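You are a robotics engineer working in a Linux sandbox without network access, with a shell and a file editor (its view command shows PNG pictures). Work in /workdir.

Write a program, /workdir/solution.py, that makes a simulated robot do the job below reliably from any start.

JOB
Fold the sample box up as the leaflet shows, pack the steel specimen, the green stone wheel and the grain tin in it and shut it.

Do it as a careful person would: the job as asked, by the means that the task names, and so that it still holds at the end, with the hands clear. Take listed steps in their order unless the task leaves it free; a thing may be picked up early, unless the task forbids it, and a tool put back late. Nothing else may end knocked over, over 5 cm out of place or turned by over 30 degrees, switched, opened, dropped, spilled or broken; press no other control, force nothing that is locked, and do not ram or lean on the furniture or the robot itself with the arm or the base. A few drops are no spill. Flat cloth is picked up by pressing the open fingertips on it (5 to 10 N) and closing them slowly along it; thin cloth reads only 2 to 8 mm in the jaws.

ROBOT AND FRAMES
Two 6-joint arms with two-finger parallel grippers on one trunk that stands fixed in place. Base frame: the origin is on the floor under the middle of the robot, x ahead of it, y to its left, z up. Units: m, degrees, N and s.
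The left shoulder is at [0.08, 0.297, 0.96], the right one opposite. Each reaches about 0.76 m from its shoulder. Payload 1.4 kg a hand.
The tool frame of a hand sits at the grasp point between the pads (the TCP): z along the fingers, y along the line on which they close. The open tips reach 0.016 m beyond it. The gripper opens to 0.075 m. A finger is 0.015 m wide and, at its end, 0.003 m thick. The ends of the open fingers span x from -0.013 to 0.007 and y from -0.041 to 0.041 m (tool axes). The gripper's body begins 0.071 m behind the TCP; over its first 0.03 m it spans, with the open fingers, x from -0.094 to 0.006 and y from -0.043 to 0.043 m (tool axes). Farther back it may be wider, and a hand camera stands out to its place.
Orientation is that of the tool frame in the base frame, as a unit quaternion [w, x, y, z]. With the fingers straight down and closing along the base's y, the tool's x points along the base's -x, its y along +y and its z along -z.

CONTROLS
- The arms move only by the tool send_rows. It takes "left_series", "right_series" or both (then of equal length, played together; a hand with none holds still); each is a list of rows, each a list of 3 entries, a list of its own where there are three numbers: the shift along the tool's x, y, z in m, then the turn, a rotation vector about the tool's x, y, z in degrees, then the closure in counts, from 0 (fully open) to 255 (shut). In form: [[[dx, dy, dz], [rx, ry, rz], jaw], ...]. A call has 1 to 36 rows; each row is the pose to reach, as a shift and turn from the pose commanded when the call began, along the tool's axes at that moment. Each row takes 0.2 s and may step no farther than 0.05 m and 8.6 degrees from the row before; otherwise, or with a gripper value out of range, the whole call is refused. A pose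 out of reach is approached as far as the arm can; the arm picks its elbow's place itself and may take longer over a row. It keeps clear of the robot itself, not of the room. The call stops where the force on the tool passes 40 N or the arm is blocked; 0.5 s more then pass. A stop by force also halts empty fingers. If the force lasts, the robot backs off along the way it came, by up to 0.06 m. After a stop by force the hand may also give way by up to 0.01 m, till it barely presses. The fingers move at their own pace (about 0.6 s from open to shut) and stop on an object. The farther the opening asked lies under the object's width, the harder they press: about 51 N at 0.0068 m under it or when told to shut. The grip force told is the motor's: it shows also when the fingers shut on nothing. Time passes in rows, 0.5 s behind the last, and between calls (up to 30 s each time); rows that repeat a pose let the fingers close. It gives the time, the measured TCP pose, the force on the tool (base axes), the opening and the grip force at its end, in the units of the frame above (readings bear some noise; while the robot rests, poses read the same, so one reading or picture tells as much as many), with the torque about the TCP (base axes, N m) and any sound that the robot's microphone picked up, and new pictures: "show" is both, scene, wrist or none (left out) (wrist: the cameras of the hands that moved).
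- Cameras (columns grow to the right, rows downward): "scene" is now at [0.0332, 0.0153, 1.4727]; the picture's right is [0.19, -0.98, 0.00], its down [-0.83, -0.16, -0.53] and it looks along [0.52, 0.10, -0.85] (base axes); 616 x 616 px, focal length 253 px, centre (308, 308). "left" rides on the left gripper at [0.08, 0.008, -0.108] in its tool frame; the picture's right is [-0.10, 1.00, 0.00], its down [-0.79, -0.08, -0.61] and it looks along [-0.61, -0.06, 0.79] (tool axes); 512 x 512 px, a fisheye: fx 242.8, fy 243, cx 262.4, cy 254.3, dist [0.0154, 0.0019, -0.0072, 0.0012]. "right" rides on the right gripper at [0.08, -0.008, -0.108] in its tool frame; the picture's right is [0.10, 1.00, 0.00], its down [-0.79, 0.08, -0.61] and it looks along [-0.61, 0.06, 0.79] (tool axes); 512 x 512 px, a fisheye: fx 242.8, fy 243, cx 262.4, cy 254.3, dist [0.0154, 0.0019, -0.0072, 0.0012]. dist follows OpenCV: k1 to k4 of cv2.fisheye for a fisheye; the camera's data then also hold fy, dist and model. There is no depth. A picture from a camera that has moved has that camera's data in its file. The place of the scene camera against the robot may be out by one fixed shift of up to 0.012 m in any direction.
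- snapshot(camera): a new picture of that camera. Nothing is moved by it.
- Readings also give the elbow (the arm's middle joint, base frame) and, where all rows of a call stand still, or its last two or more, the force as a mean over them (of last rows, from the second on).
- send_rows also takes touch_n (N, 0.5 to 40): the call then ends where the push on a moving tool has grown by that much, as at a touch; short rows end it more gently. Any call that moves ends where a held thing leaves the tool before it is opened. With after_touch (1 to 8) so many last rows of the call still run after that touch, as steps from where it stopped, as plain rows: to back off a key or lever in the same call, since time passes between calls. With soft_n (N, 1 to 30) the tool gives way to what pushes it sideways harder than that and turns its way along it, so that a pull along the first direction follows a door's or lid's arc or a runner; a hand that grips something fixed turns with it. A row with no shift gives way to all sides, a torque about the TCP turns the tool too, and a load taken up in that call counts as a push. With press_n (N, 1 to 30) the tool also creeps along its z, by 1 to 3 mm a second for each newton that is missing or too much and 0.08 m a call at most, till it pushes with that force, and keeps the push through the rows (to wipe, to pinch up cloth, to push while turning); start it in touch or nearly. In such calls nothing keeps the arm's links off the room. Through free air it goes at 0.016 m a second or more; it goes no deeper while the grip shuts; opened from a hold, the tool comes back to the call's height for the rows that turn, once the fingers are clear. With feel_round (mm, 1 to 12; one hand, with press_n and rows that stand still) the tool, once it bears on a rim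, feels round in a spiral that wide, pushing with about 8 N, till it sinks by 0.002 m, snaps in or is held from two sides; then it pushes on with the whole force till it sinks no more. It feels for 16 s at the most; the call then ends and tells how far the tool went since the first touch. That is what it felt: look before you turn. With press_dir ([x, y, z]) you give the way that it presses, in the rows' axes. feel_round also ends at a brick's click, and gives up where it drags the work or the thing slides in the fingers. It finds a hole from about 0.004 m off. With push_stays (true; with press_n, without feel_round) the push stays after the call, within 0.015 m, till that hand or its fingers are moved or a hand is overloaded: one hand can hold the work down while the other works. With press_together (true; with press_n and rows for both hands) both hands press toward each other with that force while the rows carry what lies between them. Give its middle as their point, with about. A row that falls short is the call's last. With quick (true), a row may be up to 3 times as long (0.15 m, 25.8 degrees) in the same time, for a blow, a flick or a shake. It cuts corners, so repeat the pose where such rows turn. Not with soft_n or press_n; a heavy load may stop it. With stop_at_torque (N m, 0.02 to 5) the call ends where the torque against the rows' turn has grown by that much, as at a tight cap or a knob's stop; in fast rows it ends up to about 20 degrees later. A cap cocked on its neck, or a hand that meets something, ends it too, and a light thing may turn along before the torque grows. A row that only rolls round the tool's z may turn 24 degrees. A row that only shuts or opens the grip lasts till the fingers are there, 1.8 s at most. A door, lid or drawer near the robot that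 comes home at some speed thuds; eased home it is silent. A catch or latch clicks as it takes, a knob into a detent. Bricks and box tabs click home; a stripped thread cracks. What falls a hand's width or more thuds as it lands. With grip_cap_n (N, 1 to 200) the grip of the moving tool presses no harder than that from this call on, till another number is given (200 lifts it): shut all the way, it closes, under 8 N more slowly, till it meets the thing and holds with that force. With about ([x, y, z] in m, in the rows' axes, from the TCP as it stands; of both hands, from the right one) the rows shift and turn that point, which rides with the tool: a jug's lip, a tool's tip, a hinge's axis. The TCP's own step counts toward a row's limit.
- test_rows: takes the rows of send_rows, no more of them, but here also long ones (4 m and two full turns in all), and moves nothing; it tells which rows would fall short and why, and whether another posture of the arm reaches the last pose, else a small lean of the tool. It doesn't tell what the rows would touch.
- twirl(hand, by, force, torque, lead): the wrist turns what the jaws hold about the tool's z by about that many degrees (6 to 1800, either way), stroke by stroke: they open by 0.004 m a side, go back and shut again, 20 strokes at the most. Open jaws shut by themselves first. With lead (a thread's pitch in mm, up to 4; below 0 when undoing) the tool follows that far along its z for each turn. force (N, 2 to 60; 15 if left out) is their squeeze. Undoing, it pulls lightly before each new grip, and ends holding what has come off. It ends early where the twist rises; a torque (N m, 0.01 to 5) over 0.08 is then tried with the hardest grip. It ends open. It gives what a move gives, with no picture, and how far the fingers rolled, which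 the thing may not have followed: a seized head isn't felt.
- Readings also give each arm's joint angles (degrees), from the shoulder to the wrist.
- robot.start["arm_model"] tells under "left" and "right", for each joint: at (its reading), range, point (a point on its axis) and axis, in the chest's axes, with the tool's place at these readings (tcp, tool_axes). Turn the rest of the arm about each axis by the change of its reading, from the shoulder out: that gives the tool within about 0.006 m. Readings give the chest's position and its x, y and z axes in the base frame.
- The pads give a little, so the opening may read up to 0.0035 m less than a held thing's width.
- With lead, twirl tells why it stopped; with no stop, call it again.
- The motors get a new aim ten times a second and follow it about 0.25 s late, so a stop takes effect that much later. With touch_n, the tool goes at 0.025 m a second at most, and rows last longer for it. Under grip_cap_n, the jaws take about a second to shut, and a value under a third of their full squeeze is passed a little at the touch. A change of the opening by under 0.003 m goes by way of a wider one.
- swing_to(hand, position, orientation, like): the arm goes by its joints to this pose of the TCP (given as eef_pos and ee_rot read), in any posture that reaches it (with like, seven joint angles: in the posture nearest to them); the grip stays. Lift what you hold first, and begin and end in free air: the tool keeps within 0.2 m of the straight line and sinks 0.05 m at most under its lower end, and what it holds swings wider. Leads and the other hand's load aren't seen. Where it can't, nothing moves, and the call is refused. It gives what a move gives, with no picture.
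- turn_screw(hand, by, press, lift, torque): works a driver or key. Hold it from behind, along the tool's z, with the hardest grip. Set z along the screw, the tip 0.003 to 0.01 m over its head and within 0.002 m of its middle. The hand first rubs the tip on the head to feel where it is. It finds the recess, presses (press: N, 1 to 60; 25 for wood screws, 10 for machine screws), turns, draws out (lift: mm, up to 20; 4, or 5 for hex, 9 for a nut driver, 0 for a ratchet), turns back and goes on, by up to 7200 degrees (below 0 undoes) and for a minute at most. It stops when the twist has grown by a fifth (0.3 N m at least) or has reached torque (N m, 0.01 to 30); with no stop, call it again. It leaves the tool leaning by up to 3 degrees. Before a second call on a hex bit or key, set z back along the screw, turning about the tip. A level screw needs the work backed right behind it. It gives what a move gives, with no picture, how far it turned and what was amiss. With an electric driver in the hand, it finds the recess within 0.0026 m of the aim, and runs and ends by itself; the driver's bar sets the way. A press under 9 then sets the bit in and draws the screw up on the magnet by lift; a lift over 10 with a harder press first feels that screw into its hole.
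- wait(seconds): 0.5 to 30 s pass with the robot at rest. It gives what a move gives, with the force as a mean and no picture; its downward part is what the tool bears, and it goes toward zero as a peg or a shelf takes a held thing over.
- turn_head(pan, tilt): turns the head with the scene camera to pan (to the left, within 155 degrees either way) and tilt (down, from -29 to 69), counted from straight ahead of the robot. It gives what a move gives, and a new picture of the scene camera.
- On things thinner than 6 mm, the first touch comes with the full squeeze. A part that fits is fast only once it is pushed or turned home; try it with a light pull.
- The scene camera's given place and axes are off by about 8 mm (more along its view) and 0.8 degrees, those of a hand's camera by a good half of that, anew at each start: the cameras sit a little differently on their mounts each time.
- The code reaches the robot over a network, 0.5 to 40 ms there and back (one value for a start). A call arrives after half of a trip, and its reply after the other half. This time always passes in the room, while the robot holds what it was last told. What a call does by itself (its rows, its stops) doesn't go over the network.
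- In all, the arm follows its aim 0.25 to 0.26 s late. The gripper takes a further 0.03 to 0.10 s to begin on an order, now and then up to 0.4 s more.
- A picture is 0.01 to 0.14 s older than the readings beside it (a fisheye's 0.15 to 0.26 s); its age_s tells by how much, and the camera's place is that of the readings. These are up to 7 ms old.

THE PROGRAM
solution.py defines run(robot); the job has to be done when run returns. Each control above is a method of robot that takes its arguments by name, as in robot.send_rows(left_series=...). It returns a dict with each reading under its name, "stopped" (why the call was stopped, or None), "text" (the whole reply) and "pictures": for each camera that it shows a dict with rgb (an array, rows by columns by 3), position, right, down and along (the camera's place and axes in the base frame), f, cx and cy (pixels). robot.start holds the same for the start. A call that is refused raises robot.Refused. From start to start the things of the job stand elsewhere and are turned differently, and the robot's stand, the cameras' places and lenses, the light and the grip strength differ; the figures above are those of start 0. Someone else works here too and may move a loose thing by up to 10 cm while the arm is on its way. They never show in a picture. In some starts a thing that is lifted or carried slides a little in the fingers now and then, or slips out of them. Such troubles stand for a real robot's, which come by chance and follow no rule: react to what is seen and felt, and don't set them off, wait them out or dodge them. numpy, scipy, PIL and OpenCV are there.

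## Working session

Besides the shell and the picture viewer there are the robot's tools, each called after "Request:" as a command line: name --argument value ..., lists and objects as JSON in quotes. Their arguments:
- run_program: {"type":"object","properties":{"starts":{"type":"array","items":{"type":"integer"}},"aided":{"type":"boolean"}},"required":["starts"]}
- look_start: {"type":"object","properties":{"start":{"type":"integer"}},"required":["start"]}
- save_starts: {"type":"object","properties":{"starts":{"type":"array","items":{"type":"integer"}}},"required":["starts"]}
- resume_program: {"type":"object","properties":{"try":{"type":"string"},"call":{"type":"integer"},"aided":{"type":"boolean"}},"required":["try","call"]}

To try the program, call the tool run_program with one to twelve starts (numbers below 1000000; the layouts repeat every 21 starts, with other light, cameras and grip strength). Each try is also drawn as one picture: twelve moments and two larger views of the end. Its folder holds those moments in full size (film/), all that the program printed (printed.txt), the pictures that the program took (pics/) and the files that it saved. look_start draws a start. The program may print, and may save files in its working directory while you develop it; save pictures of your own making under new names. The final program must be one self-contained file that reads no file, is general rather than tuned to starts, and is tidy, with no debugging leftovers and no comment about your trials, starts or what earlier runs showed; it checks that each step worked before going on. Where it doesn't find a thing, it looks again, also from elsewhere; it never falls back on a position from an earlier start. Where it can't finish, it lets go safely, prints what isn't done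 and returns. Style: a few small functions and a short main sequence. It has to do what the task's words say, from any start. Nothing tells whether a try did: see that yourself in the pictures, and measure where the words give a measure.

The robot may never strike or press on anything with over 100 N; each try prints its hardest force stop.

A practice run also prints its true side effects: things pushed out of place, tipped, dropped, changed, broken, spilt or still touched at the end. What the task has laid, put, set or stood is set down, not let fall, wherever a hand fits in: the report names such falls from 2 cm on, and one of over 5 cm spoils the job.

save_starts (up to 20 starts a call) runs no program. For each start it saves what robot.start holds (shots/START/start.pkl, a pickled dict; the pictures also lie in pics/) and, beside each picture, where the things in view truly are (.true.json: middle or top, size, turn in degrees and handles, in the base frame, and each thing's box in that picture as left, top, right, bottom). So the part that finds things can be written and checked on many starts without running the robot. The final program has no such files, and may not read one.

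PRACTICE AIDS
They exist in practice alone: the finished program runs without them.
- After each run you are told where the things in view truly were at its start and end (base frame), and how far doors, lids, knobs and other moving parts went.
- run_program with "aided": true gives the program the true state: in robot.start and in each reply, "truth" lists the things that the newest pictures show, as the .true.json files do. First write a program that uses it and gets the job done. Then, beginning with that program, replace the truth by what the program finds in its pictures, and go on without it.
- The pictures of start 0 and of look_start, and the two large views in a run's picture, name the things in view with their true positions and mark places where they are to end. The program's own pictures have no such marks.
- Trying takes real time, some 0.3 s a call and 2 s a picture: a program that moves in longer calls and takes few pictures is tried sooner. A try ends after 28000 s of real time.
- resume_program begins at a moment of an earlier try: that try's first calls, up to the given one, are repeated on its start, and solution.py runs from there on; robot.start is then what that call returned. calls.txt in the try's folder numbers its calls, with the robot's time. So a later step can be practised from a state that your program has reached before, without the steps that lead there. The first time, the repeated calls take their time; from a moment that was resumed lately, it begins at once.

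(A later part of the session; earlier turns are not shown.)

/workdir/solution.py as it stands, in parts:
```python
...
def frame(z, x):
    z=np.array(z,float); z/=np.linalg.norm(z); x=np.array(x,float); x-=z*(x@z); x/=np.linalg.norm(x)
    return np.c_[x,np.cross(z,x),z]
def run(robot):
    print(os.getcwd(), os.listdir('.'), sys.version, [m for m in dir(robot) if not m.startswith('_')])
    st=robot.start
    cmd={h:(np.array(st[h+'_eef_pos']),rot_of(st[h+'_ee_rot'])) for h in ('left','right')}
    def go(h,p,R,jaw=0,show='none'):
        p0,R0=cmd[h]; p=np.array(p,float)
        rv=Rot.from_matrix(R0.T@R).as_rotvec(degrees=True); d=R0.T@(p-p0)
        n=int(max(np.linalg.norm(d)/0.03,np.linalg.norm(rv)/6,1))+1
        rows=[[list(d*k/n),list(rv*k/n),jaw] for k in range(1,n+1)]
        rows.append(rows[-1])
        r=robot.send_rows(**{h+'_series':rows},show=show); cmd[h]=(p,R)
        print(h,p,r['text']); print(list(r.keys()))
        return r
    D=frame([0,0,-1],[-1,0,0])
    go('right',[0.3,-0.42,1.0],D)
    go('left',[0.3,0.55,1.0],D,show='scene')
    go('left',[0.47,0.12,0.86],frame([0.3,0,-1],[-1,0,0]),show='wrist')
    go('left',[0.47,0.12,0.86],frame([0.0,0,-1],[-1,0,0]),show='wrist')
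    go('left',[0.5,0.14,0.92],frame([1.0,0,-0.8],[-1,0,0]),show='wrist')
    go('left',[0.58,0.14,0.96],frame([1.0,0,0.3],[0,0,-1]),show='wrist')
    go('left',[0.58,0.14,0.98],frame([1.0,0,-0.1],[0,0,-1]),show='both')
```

Request:
run_program --starts '[12]' --aided true

```text
start 12: the program ran to its end; ended at 16 s after 7 calls; force stops 0; side effects: none; picture: runs/002_start12/film.png
truly, at the start (base frame, m): sample box middle [0.43, 0.06, 0.741], turned -4.0 degrees; steel specimen middle [0.324, -0.35, 0.75], turned -97.0 degrees; sample box inside top [0.43, 0.062, 0.743], turned -4.0 degrees; green stone wheel middle [0.525, -0.265, 0.749], turned 171.0 degrees; grain tin middle [0.44, 0.485, 0.749], turned 126.0 degrees; sample box left front ear middle [0.317, -0.029, 0.741], turned to -0.0 degrees (shut 90.0, open 0.0); sample box inner wall middle [0.418, -0.089, 0.741], turned to 0.0 degrees (shut 90.0, open 0.0); sample box wall top middle [0.42, -0.063, 0.741], turned to -0.0 degrees (shut 90.0, open 0.0); sample box front wall middle [0.422, -0.035, 0.741], turned to -0.0 degrees (shut 90.0, open 0.0); sample box left side middle [0.324, 0.068, 0.741], turned to -0.0 degrees (shut 90.0, open 0.0); sample box right front ear middle [0.528, -0.045, 0.741], turned to -0.0 degrees (shut 90.0, open 0.0); sample box left lid wing middle [0.349, 0.256, 0.741], turned to 0.0 degrees (shut 90.0, open 0.0); sample box lid flap middle [0.45, 0.332, 0.741], turned to 0.0 degrees (shut 90.0, open 0.0); sample box left back ear middle [0.331, 0.163, 0.741], turned to 0.0 degrees (shut 90.0, open 0.0); sample box right side middle [0.535, 0.052, 0.741], turned to -0.0 degrees (shut 90.0, open 0.0); sample box lid middle [0.443, 0.246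, 0.741], turned to 0.0 degrees (shut 90.0, open 0.0)
truly, at the end (base frame, m): sample box middle [0.43, 0.06, 0.741], turned -4.0 degrees; steel specimen middle [0.324, -0.35, 0.75], turned -97.0 degrees; sample box inside top [0.43, 0.062, 0.743], turned -4.0 degrees; green stone wheel middle [0.525, -0.265, 0.749], turned 171.0 degrees; grain tin middle [0.44, 0.485, 0.749], turned 126.0 degrees; sample box right back ear middle [0.542, 0.147, 0.741], turned to 0.0 degrees (shut 90.0, open 0.0); sample box right side middle [0.535, 0.052, 0.741], turned to -0.0 degrees (shut 90.0, open 0.0); box leaflet middle [0.753, 0.038, 0.873], turned -82.0 degrees; sample box right lid wing middle [0.538, 0.242, 0.741], turned to 0.0 degrees (shut 90.0, open 0.0); sample box back wall middle [0.437, 0.156, 0.741], turned to -0.0 degrees (shut 90.0, open 0.0); sample box lid middle [0.443, 0.246, 0.741], turned to 0.0 degrees (shut 90.0, open 0.0); sample box right front ear middle [0.528, -0.045, 0.741], turned to -0.0 degrees (shut 90.0, open 0.0); sample box lid flap middle [0.45, 0.332, 0.741], turned to 0.0 degrees (shut 90.0, open 0.0); sample box front wall middle [0.422, -0.035, 0.741], turned to -0.0 degrees (shut 90.0, open 0.0); sample box left back ear middle [0.331, 0.163, 0.741], turned to 0.0 degrees (shut 90.0, open 0.0); sample box wall top middle [0.42, -0.063, 0.741], turned to -0.0 degrees (shut 90.0, open 0.0)
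truly, parts that move: sample box left front ear turns from 90 (shut) to 0 (open) degrees: -0 at the start, -0 to -0 on the way, -0 at the end; sample box inner wall turns from 90 (shut) to 0 (open) degrees: 0 at the start, 0 to 0 on the way, 0 at the end; sample box wall top turns from 90 (shut) to 0 (open) degrees: -0 at the start, -0 to -0 on the way, -0 at the end; sample box front wall turns from 90 (shut) to 0 (open) degrees: -0 at the start, -0 to -0 on the way, -0 at the end; sample box left side turns from 90 (shut) to 0 (open) degrees: -0 at the start, -0 to -0 on the way, -0 at the end; sample box right front ear turns from 90 (shut) to 0 (open) degrees: -0 at the start, -0 to -0 on the way, -0 at the end; sample box left lid wing turns from 90 (shut) to 0 (open) degrees: 0 at the start, 0 to 0 on the way, 0 at the end; sample box lid flap turns from 90 (shut) to 0 (open) degrees: 0 at the start, 0 to 0 on the way, 0 at the end
2]
left_width: 0.075
left_grip_force: 0.0
left_joint angles: [25.2, 37.3, 0.0, 126.7, -87.0, 114.5, -5.4]
left_elbow: [0.2223, 0.2244, 1.1703]
left hand out of reach, approached as far as the arm can: row 10 (row 10: joint 4 at its end (1 is at the shoulder); short by 0.006 m and 5.0 degrees)
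right_eef_pos: [0.2994, -0.4197, 0.9998]
right_ee_rot: [0.001, 0.0, 1.0, -0.003]
right_ft_force: [-0.2, 0.7, -0.5]
right_ft_torque: [0.02, -0.02, 0.01]
right_width: 0.0748
right_grip_force: 0.0
right_joint angles: [-22.7, 7.7, 0.0, 91.8, 80.3, 90.3, -22.8]
right_elbow: [0.1094, -0.3202, 1.2203]
left joints allow a turn about the tool's z of: [60.0, -20.0]
chest position: [-0.0001, -0.0001, 0.9601]
chest axes: [[1.0, 0.0, 0.0], [0.0, 1.0, 0.0], [0.0, 0.0, 1.0]]
head pan, tilt: [4.2, 64.4]
['stopped', 'text', 't', 'left_eef_pos', 'left_ee_rot', 'left_ft_force', 'left_ft_torque', 'left_width', 'left_grip_force', 'left_joint angles', 'left_elbow', 'left hand out of reach, approached as far as the arm can', 'right_eef_pos', 'right_ee_rot', 'right_ft_force', 'right_ft_torque', 'right_width', 'right_grip_force', 'right_joint angles', 'right_elbow', "left joints allow a turn about the tool's z of", 'chest position', 'chest axes', 'head pan, tilt', 'truth', 'pictures']
left [0.58 0.14 0.98] t: 16.3
left_eef_pos: [0.5749, 0.1395, 0.9728]
left_ee_rot: [0.64, 0.002, 0.769, 0.002]
left_ft_force: [0.1, 0.9, -0.8]
left_ft_torque: [-0.01, 0.0, 0.01]
left_width: 0.075
left_grip_force: 0.1
left_joint angles: [24.1, 21.1, 0.0, 117.8, -37.5, 113.7, 4.3]
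left_elbow: [0.1649, 0.2534, 1.2063]
right_eef_pos: [0.2994, -0.4197, 0.9998]
right_ee_rot: [0.001, 0.0, 1.0, -0.003]
right_ft_force: [0.1, 0.1, 0.1]
right_ft_torque: [-0.01, 0.0, -0.02]
right_width: 0.0748
right_grip_force: 0.2
right_joint angles: [-22.8, 7.7, 0.0, 91.8, 80.3, 90.3, -22.8]
right_elbow: [0.1094, -0.3202, 1.2203]
left joints allow a turn about the tool's z of: [120.0, -110.0]
chest position: [-0.0001, -0.0001, 0.9601]
chest axes: [[1.0, 0.0, 0.0], [0.0, 1.0, 0.0], [0.0, 0.0, 1.0]]
head pan, tilt: [4.2, 64.4]
['stopped', 'text', 't', 'left_eef_pos', 'left_ee_rot', 'left_ft_force', 'left_ft_torque', 'left_width', 'left_grip_force', 'left_joint angles', 'left_elbow', 'right_eef_pos', 'right_ee_rot', 'right_ft_force', 'right_ft_torque', 'right_width', 'right_grip_force', 'right_joint angles', 'right_elbow', "left joints allow a turn about the tool's z of", 'chest position', 'chest axes', 'head pan, tilt', 'truth', 'pictures']
```

```bash
cd /workdir; ls -R runs/002_start12; head -c 1500 runs/002_start12/printed.txt; cat runs/002_start12/calls.txt; grep -n "eef_pos\|ee_rot" runs/002_start12/printed.txt | grep -v "'" | grep left
```

```text
runs/002_start12:
calls.txt
film
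film.png
pics
printed.txt
solution.py

runs/002_start12/film:
00_0s.png
01_0s.png
02_4s.png
03_4s.png
04_10s.png
05_10s.png
06_15s.png
07_15s.png
08_16s.png
09_16s.png
10_16s.png
11_16s.png

runs/002_start12/pics:
000_left.json
000_left.png
000_right.json
000_right.png
000_scene.json
000_scene.png
002_scene.json
002_scene.png
003_left.json
003_left.png
004_left.json
004_left.png
006_left.json
006_left.png
007_left.json
007_left.png
009_left.json
009_left.png
009_scene.json
009_scene.png
/workdir/runs/002_start12 ['.link', 'solution.py', 'printed.txt', 'pics'] 3.13.15 (main, Aug  5 2026, 12:25:43) [GCC 15.3.0] ['Refused', 'start']
right [ 0.3  -0.42  1.  ] t: 2.8
left_eef_pos: [0.2576, 0.4647, 1.0157]
left_ee_rot: [0.001, -0.001, 1.0, 0.007]
left_ft_force: [0.3, 0.7, 0.1]
left_ft_torque: [0.02, 0.02, 0.01]
left_width: 0.075
left_grip_force: 0.1
left_joint angles: [-33.9, 4.3, 0.0, 92.0, 83.1, 90.6, -33.9]
left_elbow: [0.095, 0.3229, 1.2247]
right_eef_pos: [0.2993, -0.4197, 0.9997]
right_ee_rot: [0.001, 0.0, 1.0, -0.003]
right_ft_force: [1.0, 0.4, 0.5]
right_ft_torque: [-0.01, -0.01, -0.03]
right_width: 0.0748
right_grip_force: 0.1
right_joint angles: [-22.8, 7.6, 0.0, 91.9, 80.2, 90.3, -22.8]
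right_elbow: [0.1094, -0.3202, 1.2203]
right joints allow a turn about the tool's z of: [150.0, -100.0]
chest position: [-0.0001, -0.0001, 0.9601]
chest axes: [[1.0, 0.0, 0.0], [0.0, 1.0, 0.0], [0.0, 0.0, 1.0]]
head pan, tilt: [4.2, 64.4]
['stopped', 'text', 't', 'left_eef_pos', 'left_ee_rot', 'left_ft_force', 'left_ft_torque', 'left_width', 'left_grip_force', 'left_joint angles', 'left_elbow', 'right_eef_pos', 'right_ee_rot', 'right_ft_force', 'right_ft_torque', 'right_width', 'right_grip_force', 'right_joint angles', 'right_elbow', "right joints allow a turn about the tool's z of", 'chest position', 'chest axes', 'head pan, tilt', 'truth', 'pictures']
left [0.3  0.55 1.  ] t: 4.3
left_eef_pos: [0.2994, 0.5483, 0.9999]
left_ee_rot: [0.001, -0.001, 1.0, 0.003]
left_ft_fo1 2.8 s send_rows
2 4.3 s send_rows
3 8.4 s send_rows
4 9.7 s send_rows
5 12.2 s send_rows
6 14.8 s send_rows
7 16.3 s send_rows
3:left_eef_pos: [0.2576, 0.4647, 1.0157]
4:left_ee_rot: [0.001, -0.001, 1.0, 0.007]
25:left_eef_pos: [0.2994, 0.5483, 0.9999]
26:left_ee_rot: [0.001, -0.001, 1.0, 0.003]
47:left_eef_pos: [0.4678, 0.1203, 0.8623]
48:left_ee_rot: [0.144, 0.001, 0.99, -0.001]
69:left_eef_pos: [0.4688, 0.1195, 0.8617]
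70:left_ee_rot: [0.004, 0.001, 1.0, 0.002]
91:left_eef_pos: [0.5007, 0.1414, 0.9176]
92:left_ee_rot: [0.428, -0.004, 0.904, 0.0]
113:left_eef_pos: [0.5734, 0.1392, 0.9588]
114:left_ee_rot: [0.776, 0.0, 0.631, -0.001]
136:left_eef_pos: [0.5749, 0.1395, 0.9728]
137:left_ee_rot: [0.64, 0.002, 0.769, 0.002]
```

View /workdir/runs/002_start12/film.png

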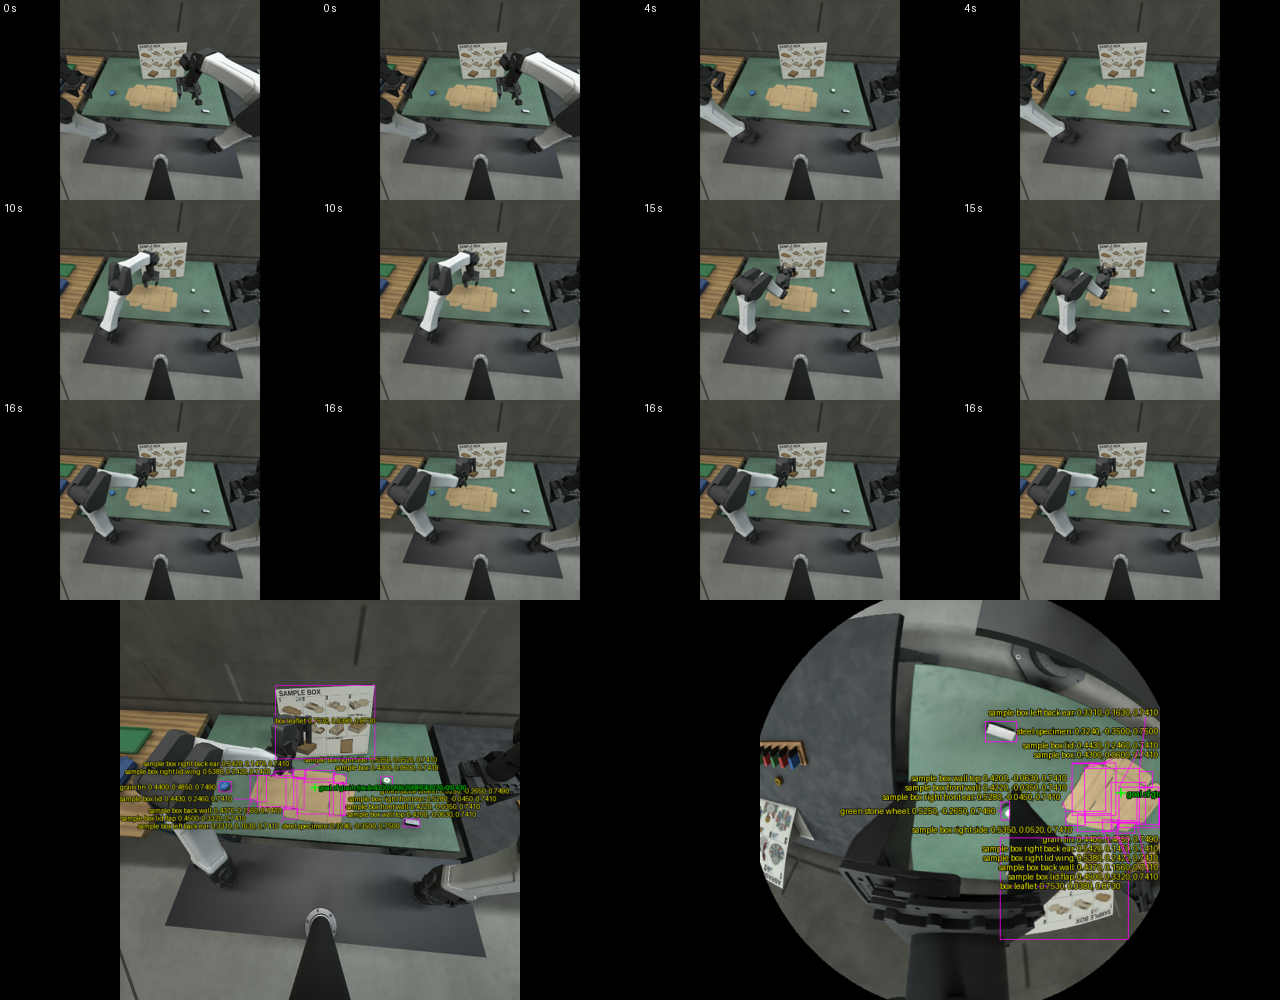

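```bash
cd /workdir; python3 - <<'E'
from PIL import Image
im=Image.new('RGB',(1536,1024))
for i,n in enumerate(['003_left','004_left','006_left','007_left','009_left','002_scene']):
    a=Image.open(f'runs/002_start12/pics/{n}.png').resize((512,512))
    if 'left' in n: a=a.rotate(180)
    im.paste(a,((i%3)*512,(i//3)*512))
im.save('w/a.png')
E
```

```text
(no output)
```

View /workdir/w/a.png

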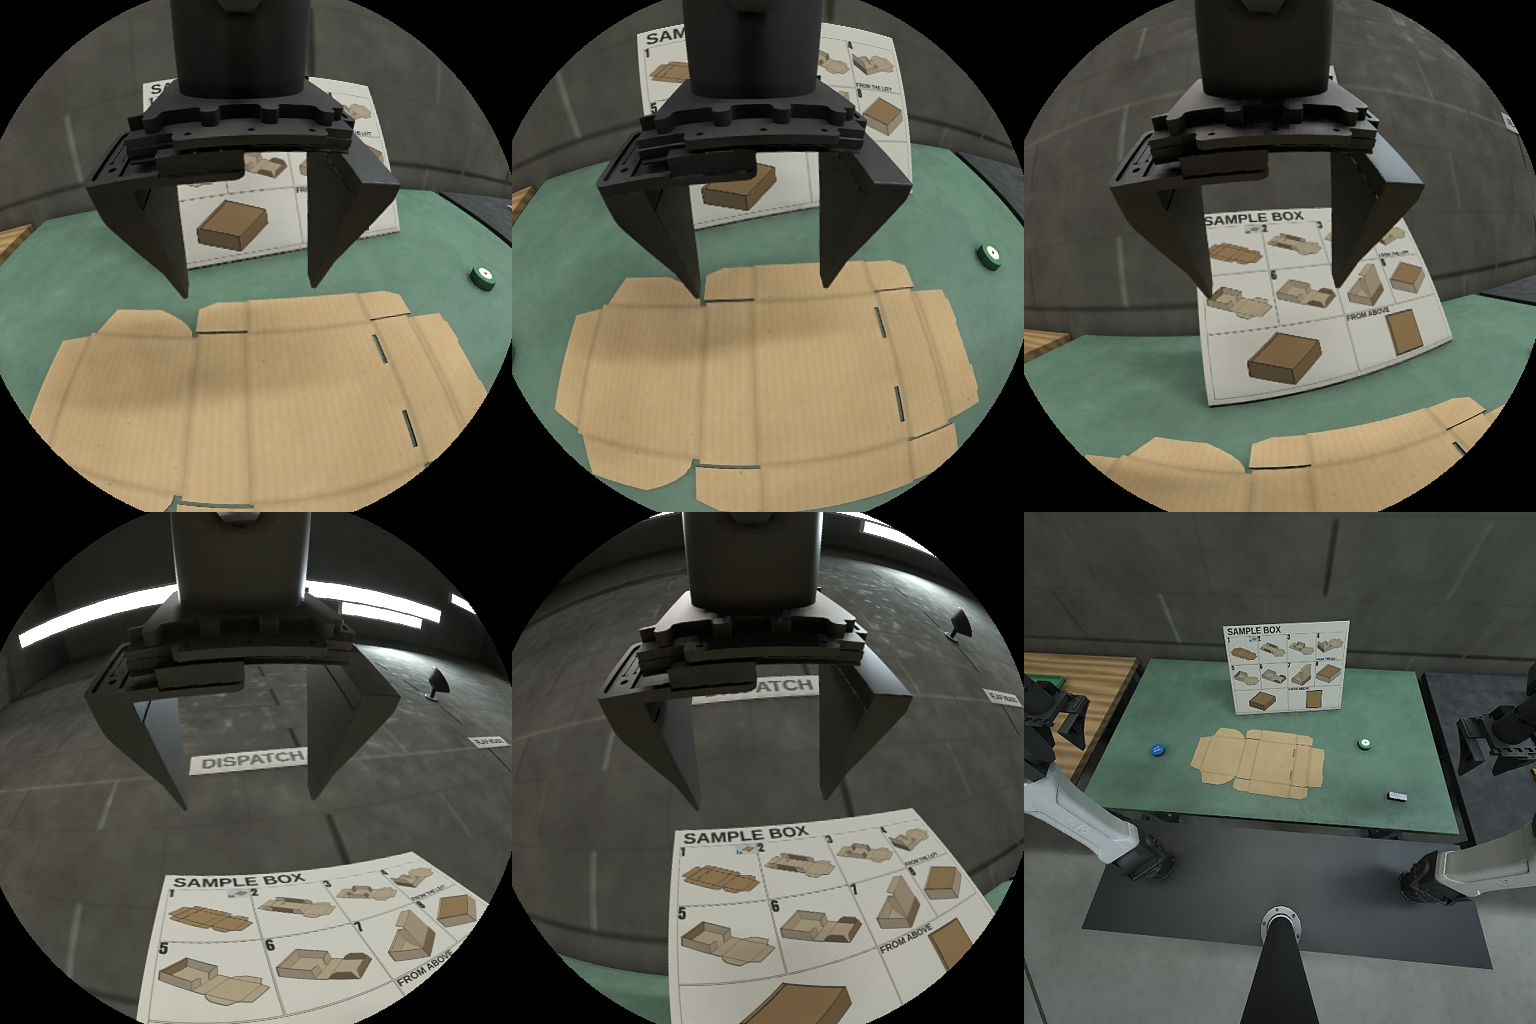

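```bash
cd /workdir; python3 - <<'E'
s=open('solution.py').read()
s=s[:s.index("    go('left',[0.47,0.12,0.86],frame([0.3")]
s=s.replace("print(h,p,r['text']); print(list(r.keys()))","print(h,p,r[h+'_eef_pos'],r['stopped'])")
s+='''    H=frame([1.0,0,-0.15],[0,0,-1])
    go('left',[0.6,0.14,1.02],H)
    go('left',[0.735,0.13,1.03],H,show='wrist')
    go('left',[0.725,0.04,1.03],H,show='wrist')
    go('left',[0.71,-0.02,1.02],frame([1.0,-0.3,-0.15],[0,0,-1]),show='wrist')
    go('left',[0.70,-0.01,0.95],frame([1.0,-0.3,-0.15],[0,0,-1]),show='wrist')
    go('left',[0.72,0.11,0.95],H,show='wrist')
    go('left',[0.5,0.14,1.0],H)
    go('left',[0.52,0.14,0.9],frame([0.45,0,-1],[-1,0,0]),show='wrist')
    go('left',[0.52,0.0,0.83],frame([0.45,0,-1],[-1,0,0]),show='wrist')
    go('left',[0.52,0.26,0.83],frame([0.45,0,-1],[-1,0,0]),show='wrist')
    r=go('left',[0.52,0.26,0.83],frame([0.45,0,-1],[-1,0,0]),jaw=255,show='both')
    print(r['truth'])
'''
open('solution.py','w').write(s)
E
```

```text
(no output)
```

Request:
run_program --starts '[12]' --aided true

```text
start 12: the program ran to its end; ended at 27 s after 13 calls; force stops 0; side effects: none; picture: runs/003_start12/film.png
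truly, at the start (base frame, m): sample box middle [0.43, 0.06, 0.741], turned -4.0 degrees; steel specimen middle [0.324, -0.35, 0.75], turned -97.0 degrees; sample box inside top [0.43, 0.062, 0.743], turned -4.0 degrees; green stone wheel middle [0.525, -0.265, 0.749], turned 171.0 degrees; grain tin middle [0.44, 0.485, 0.749], turned 126.0 degrees; sample box left front ear middle [0.317, -0.029, 0.741], turned to -0.0 degrees (shut 90.0, open 0.0); sample box inner wall middle [0.418, -0.089, 0.741], turned to 0.0 degrees (shut 90.0, open 0.0); sample box wall top middle [0.42, -0.063, 0.741], turned to -0.0 degrees (shut 90.0, open 0.0); sample box front wall middle [0.422, -0.035, 0.741], turned to -0.0 degrees (shut 90.0, open 0.0); sample box left side middle [0.324, 0.068, 0.741], turned to -0.0 degrees (shut 90.0, open 0.0); sample box right front ear middle [0.528, -0.045, 0.741], turned to -0.0 degrees (shut 90.0, open 0.0); sample box left lid wing middle [0.349, 0.256, 0.741], turned to 0.0 degrees (shut 90.0, open 0.0); sample box lid flap middle [0.45, 0.332, 0.741], turned to 0.0 degrees (shut 90.0, open 0.0); sample box left back ear middle [0.331, 0.163, 0.741], turned to 0.0 degrees (shut 90.0, open 0.0); sample box right side middle [0.535, 0.052, 0.741], turned to -0.0 degrees (shut 90.0, open 0.0); sample box lid middle [0.443, 0.246, 0.741], turned to 0.0 degrees (shut 90.0, open 0.0)
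truly, at the end (base frame, m): sample box middle [0.43, 0.06, 0.741], turned -4.0 degrees; steel specimen middle [0.324, -0.35, 0.75], turned -97.0 degrees; sample box inside top [0.43, 0.062, 0.743], turned -4.0 degrees; green stone wheel middle [0.525, -0.265, 0.749], turned 171.0 degrees; grain tin middle [0.44, 0.485, 0.749], turned 126.0 degrees; sample box right lid wing middle [0.538, 0.242, 0.741], turned to 0.0 degrees (shut 90.0, open 0.0); sample box lid middle [0.443, 0.246, 0.741], turned to 0.0 degrees (shut 90.0, open 0.0); sample box lid flap middle [0.45, 0.332, 0.741], turned to 0.0 degrees (shut 90.0, open 0.0); sample box right back ear middle [0.542, 0.147, 0.741], turned to 0.0 degrees (shut 90.0, open 0.0); sample box back wall middle [0.437, 0.156, 0.741], turned to -0.0 degrees (shut 90.0, open 0.0); sample box left lid wing middle [0.349, 0.256, 0.741], turned to 0.0 degrees (shut 90.0, open 0.0); sample box right side middle [0.535, 0.052, 0.741], turned to -0.0 degrees (shut 90.0, open 0.0); sample box left back ear middle [0.331, 0.163, 0.741], turned to 0.0 degrees (shut 90.0, open 0.0); sample box left side middle [0.324, 0.068, 0.741], turned to -0.0 degrees (shut 90.0, open 0.0); sample box right front ear middle [0.528, -0.045, 0.741], turned to -0.0 degrees (shut 90.0, open 0.0); box leaflet middle [0.753, 0.038, 0.873], turned -82.0 degrees
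truly, parts that move: sample box left front ear turns from 90 (shut) to 0 (open) degrees: -0 at the start, -0 to -0 on the way, -0 at the end; sample box inner wall turns from 90 (shut) to 0 (open) degrees: 0 at the start, 0 to 0 on the way, 0 at the end; sample box wall top turns from 90 (shut) to 0 (open) degrees: -0 at the start, -0 to -0 on the way, -0 at the end; sample box front wall turns from 90 (shut) to 0 (open) degrees: -0 at the start, -0 to -0 on the way, -0 at the end; sample box left side turns from 90 (shut) to 0 (open) degrees: -0 at the start, -0 to -0 on the way, -0 at the end; sample box right front ear turns from 90 (shut) to 0 (open) degrees: -0 at the start, -0 to -0 on the way, -0 at the end; sample box left lid wing turns from 90 (shut) to 0 (open) degrees: 0 at the start, 0 to 0 on the way, 0 at the end; sample box lid flap turns from 90 (shut) to 0 (open) degrees: 0 at the start, 0 to 0 on the way, 0 at the end
 'yaw': -4.0}, {'name': 'green stone wheel', 'centre': [0.525, -0.265, 0.749], 'size': [0.05, 0.05, 0.018], 'yaw': 171.0, 'tilt': 0, 'foot_top_z': [0.74, 0.758]}, {'name': 'grain tin', 'centre': [0.44, 0.485, 0.749], 'size': [0.048, 0.048, 0.019], 'yaw': 126.0, 'tilt': 0, 'foot_top_z': [0.74, 0.759]}, {'name': 'sample box right lid wing', 'centre': [0.538, 0.242, 0.741], 'handles': [[0.553, 0.252, 0.741]], 'moves': 'turns', 'axis': [-0.07, -1.0, 0.0], 'pivot': [0.52, 0.24, 0.741], 'now': 0.0, 'shut_open': [90.0, 0.0]}, {'name': 'sample box lid', 'centre': [0.443, 0.246, 0.741], 'moves': 'turns', 'axis': [1.0, -0.07, 0.0], 'pivot': [0.438, 0.18, 0.741], 'now': 0.0, 'shut_open': [90.0, 0.0]}, {'name': 'sample box lid flap', 'centre': [0.45, 0.332, 0.741], 'handles': [[0.451, 0.344, 0.741]], 'moves': 'turns', 'axis': [1.0, -0.07, 0.0], 'pivot':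 [0.448, 0.312, 0.741], 'now': 0.0, 'shut_open': [90.0, 0.0]}, {'name': 'sample box right back ear', 'centre': [0.542, 0.147, 0.741], 'handles': [[0.539, 0.168, 0.741]], 'moves': 'turns', 'axis': [1.0, -0.07, 0.0], 'pivot': [0.541, 0.12, 0.741], 'now': 0.0, 'shut_open': [90.0, 0.0]}, {'name': 'sample box back wall', 'centre': [0.437, 0.156, 0.741], 'moves': 'turns', 'axis': [1.0, -0.07, 0.0], 'pivot': [0.435, 0.132, 0.741], 'now': -0.0, 'shut_open': [90.0, 0.0]}, {'name': 'sample box left lid wing', 'centre': [0.349, 0.256, 0.741], 'handles': [[0.336, 0.268, 0.741]], 'moves': 'turns', 'axis': [0.07, 1.0, 0.0], 'pivot': [0.366, 0.252, 0.741], 'now': 0.0, 'shut_open': [90.0, 0.0]}, {'name': 'sample box right side', 'centre': [0.535, 0.052, 0.741], 'moves': 'turns', 'axis': [-0.07, -1.0, 0.0], 'pivot': [0.511, 0.054, 0.741], 'now': -0.0, 'shut_open': [90.0, 0.0]}, {'name': 'sample box left back ear', 'centre': [0.331, 0.163, 0.741], 'handles': [[0.343, 0.183, 0.741]], 'moves': 'turns', 'axis': [1.0, -0.07, 0.0], 'pivot': [0.329, 0.136, 0.741], 'now': 0.0, 'shut_open': [90.0, 0.0]}, {'name': 'sample box left side', 'centre': [0.324, 0.068, 0.741], 'moves': 'turns', 'axis': [0.07, 1.0, 0.0], 'pivot': [0.348, 0.066, 0.741], 'now': -0.0, 'shut_open': [90.0, 0.0]}, {'name': 'sample box right front ear', 'centre': [0.528, -0.045, 0.741], 'handles': [[0.522, -0.067, 0.741]], 'moves': 'turns', 'axis': [-1.0, 0.07, 0.0], 'pivot': [0.53, -0.016, 0.741], 'now': -0.0, 'shut_open': [90.0, 0.0]}, {'name': 'box leaflet', 'centre': [0.753, 0.038, 0.873], 'size': [0.42, 0.193, 0.265], 'yaw': -82.0, 'tilt': 0, 'foot_top_z': [0.74, 1.005]}]
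```

```bash
cd /workdir; ls runs/003_start12/pics/*left.png; cat > w/cam.py <<'E'
import numpy as np, cv2, json
def load(path):
    c=json.load(open(path[:-4]+'.json')); c['rgb']=cv2.imread(path)[:,:,::-1].copy()
    for k in ('position','right','down','along'): c[k]=np.array(c[k])
    return c
def proj_cam(c,P):
    if c.get('model')=='fisheye':
        r=np.hypot(P[...,0],P[...,1])+1e-12; t=np.arctan2(r,P[...,2]); k=c['dist']; t2=t*t
        td=t*(1+t2*(k[0]+t2*(k[1]+t2*(k[2]+t2*k[3]))))
        return np.stack([c['f']*td*P[...,0]/r+c['cx'],c['fy']*td*P[...,1]/r+c['cy']],-1)
    return np.stack([c['f']*P[...,0]/P[...,2]+c['cx'],c['f']*P[...,1]/P[...,2]+c['cy']],-1)
def proj(c,P):
    R=np.c_[c['right'],c['down'],c['along']]
    return proj_cam(c,(P-c['position'])@R)
def rect(c,o,u,v,w,h,s):
    X,Y=np.meshgrid(np.arange(int(w/s))*s-w/2,np.arange(int(h/s))*s-h/2)
    P=np.array(o)+X[...,None]*np.array(u)+Y[...,None]*np.array(v)
    m=proj(c,P).astype(np.float32)
    return cv2.remap(c['rgb'],m[...,0],m[...,1],cv2.INTER_CUBIC)
E
python3 - <<'E'
import sys; sys.path.insert(0,'w')
from cam import *
import glob
fs=sorted(glob.glob('runs/003_start12/pics/*left.png'))[1:]
y=np.radians(-82); u=np.array([np.cos(y),np.sin(y),0]); n=np.array([-u[1],u[0],0])
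v=-(n*0.55+np.array([0,0,0.83]))
ims=[rect(load(f),[0.753,0.038,0.89],u,v,0.44,0.34,0.0004) for f in fs[:5]]
cv2.imwrite('w/a.png',np.vstack([np.hstack([ims[0][:600],ims[2][:600]]),np.hstack([ims[4][150:750],ims[3][150:750]])])[:,:,::-1])
E
```

```text
runs/003_start12/pics/000_left.png
runs/003_start12/pics/004_left.png
runs/003_start12/pics/006_left.png
runs/003_start12/pics/007_left.png
runs/003_start12/pics/008_left.png
runs/003_start12/pics/009_left.png
runs/003_start12/pics/012_left.png
runs/003_start12/pics/014_left.png
runs/003_start12/pics/015_left.png
runs/003_start12/pics/016_left.png
```

View /workdir/w/a.png

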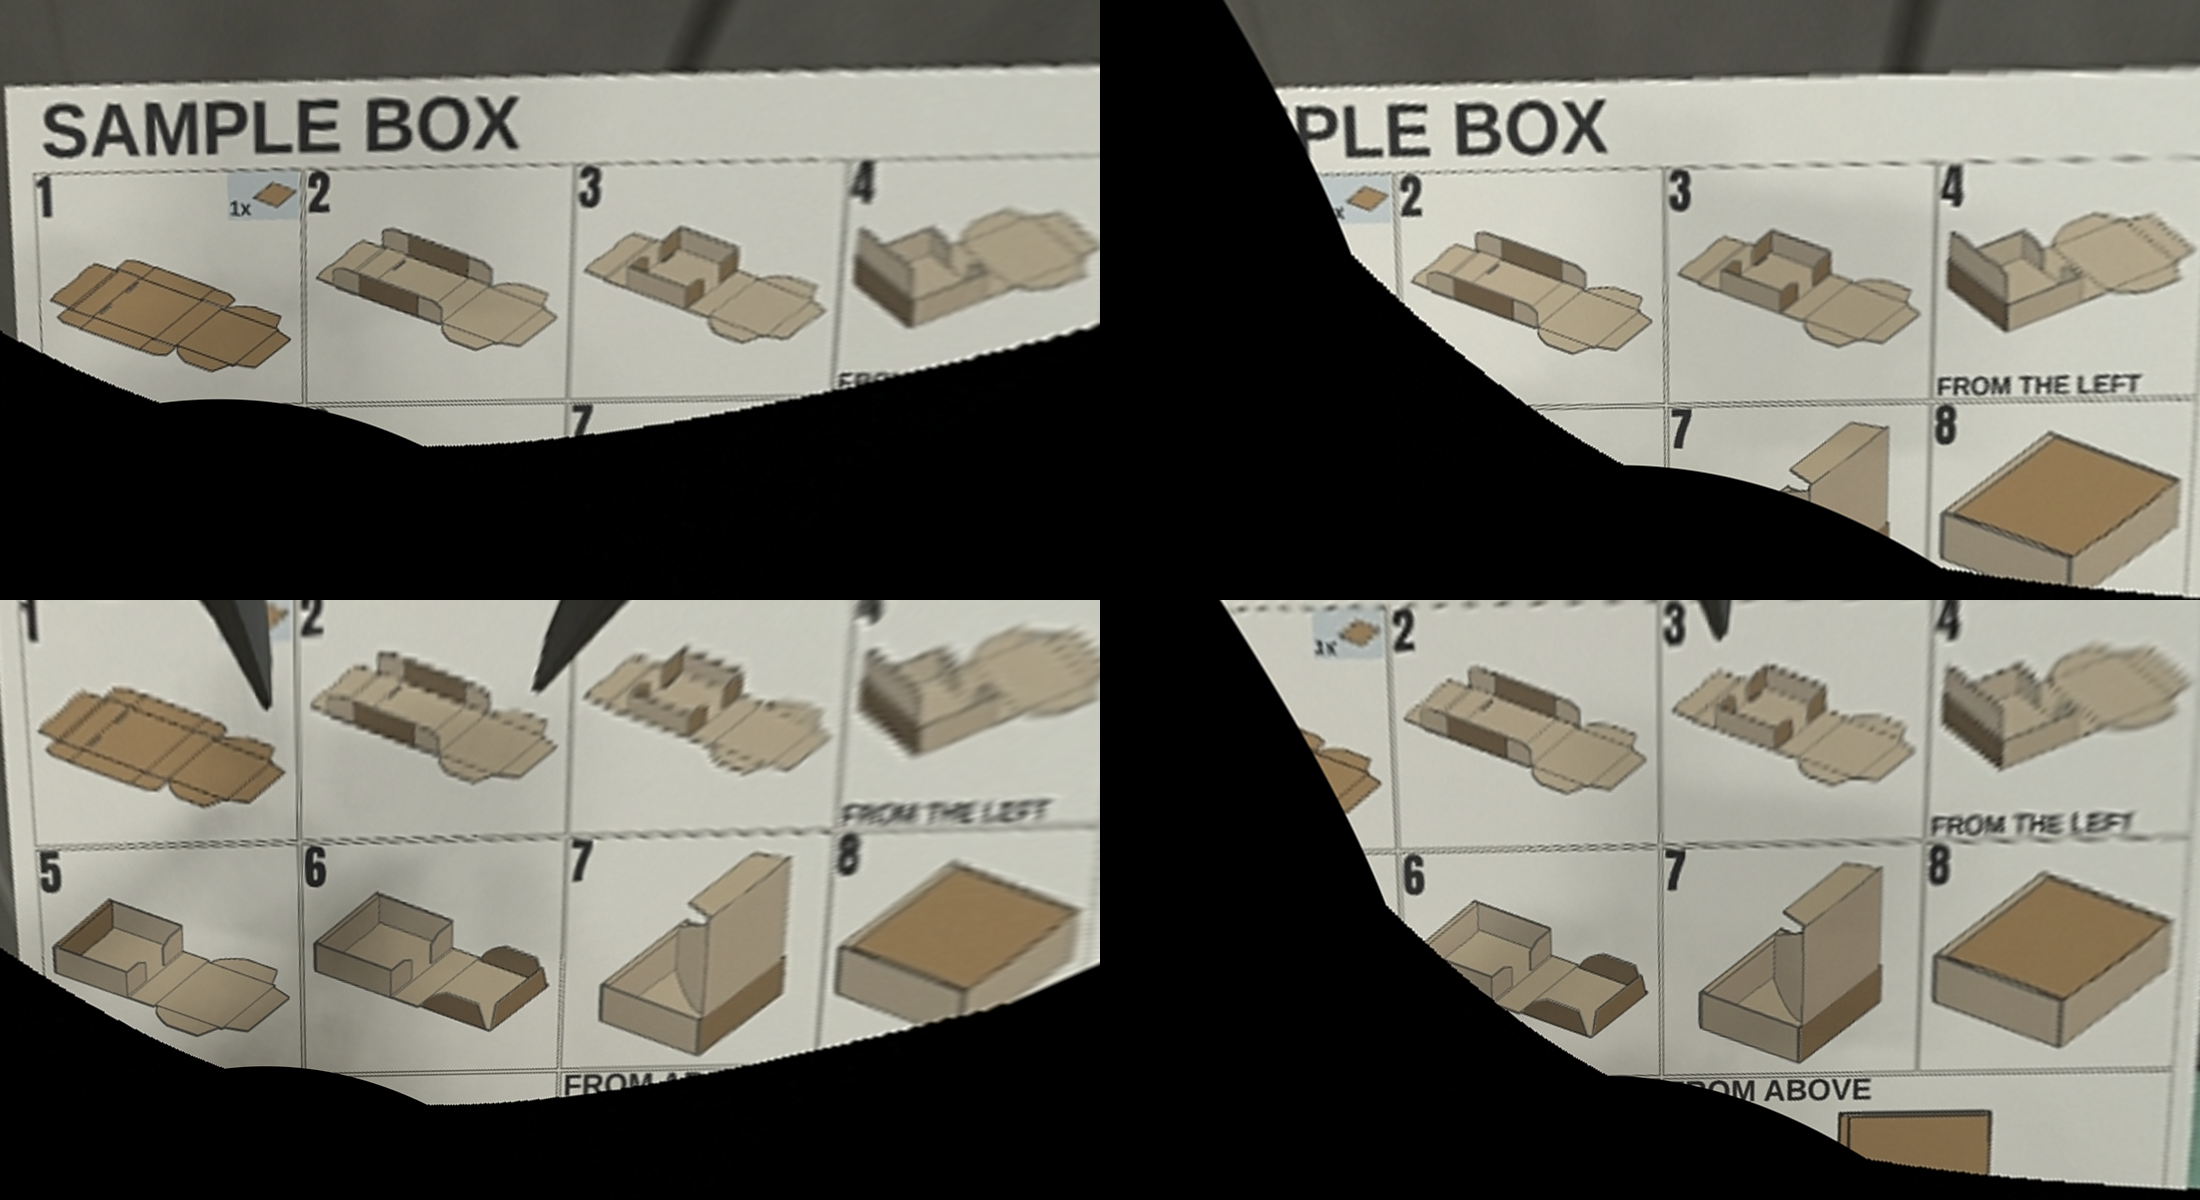

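```bash
cd /workdir; python3 - <<'E'
import sys; sys.path.insert(0,'w')
from cam import *
import glob
fs=sorted(glob.glob('runs/003_start12/pics/*left.png'))[6:]
y=np.radians(-4); u=np.array([np.cos(y),np.sin(y),0]); n=np.array([-u[1],u[0],0])
ims=[rect(load(f),np.array([0.43,0.06,0.743])+n*0.06,-n,-u,0.52,0.30,0.0005) for f in fs[:3]]
a=np.hstack([load(fs[3])['rgb'][::-1,::-1],load(fs[1])['rgb'][::-1,::-1]]); a=cv2.resize(a,(1040,600))
cv2.imwrite('w/a.png',np.vstack([np.hstack([ims[0],ims[1]]),np.hstack([ims[2],a])])[:,:,::-1])
E
```

```text
(no output)
```

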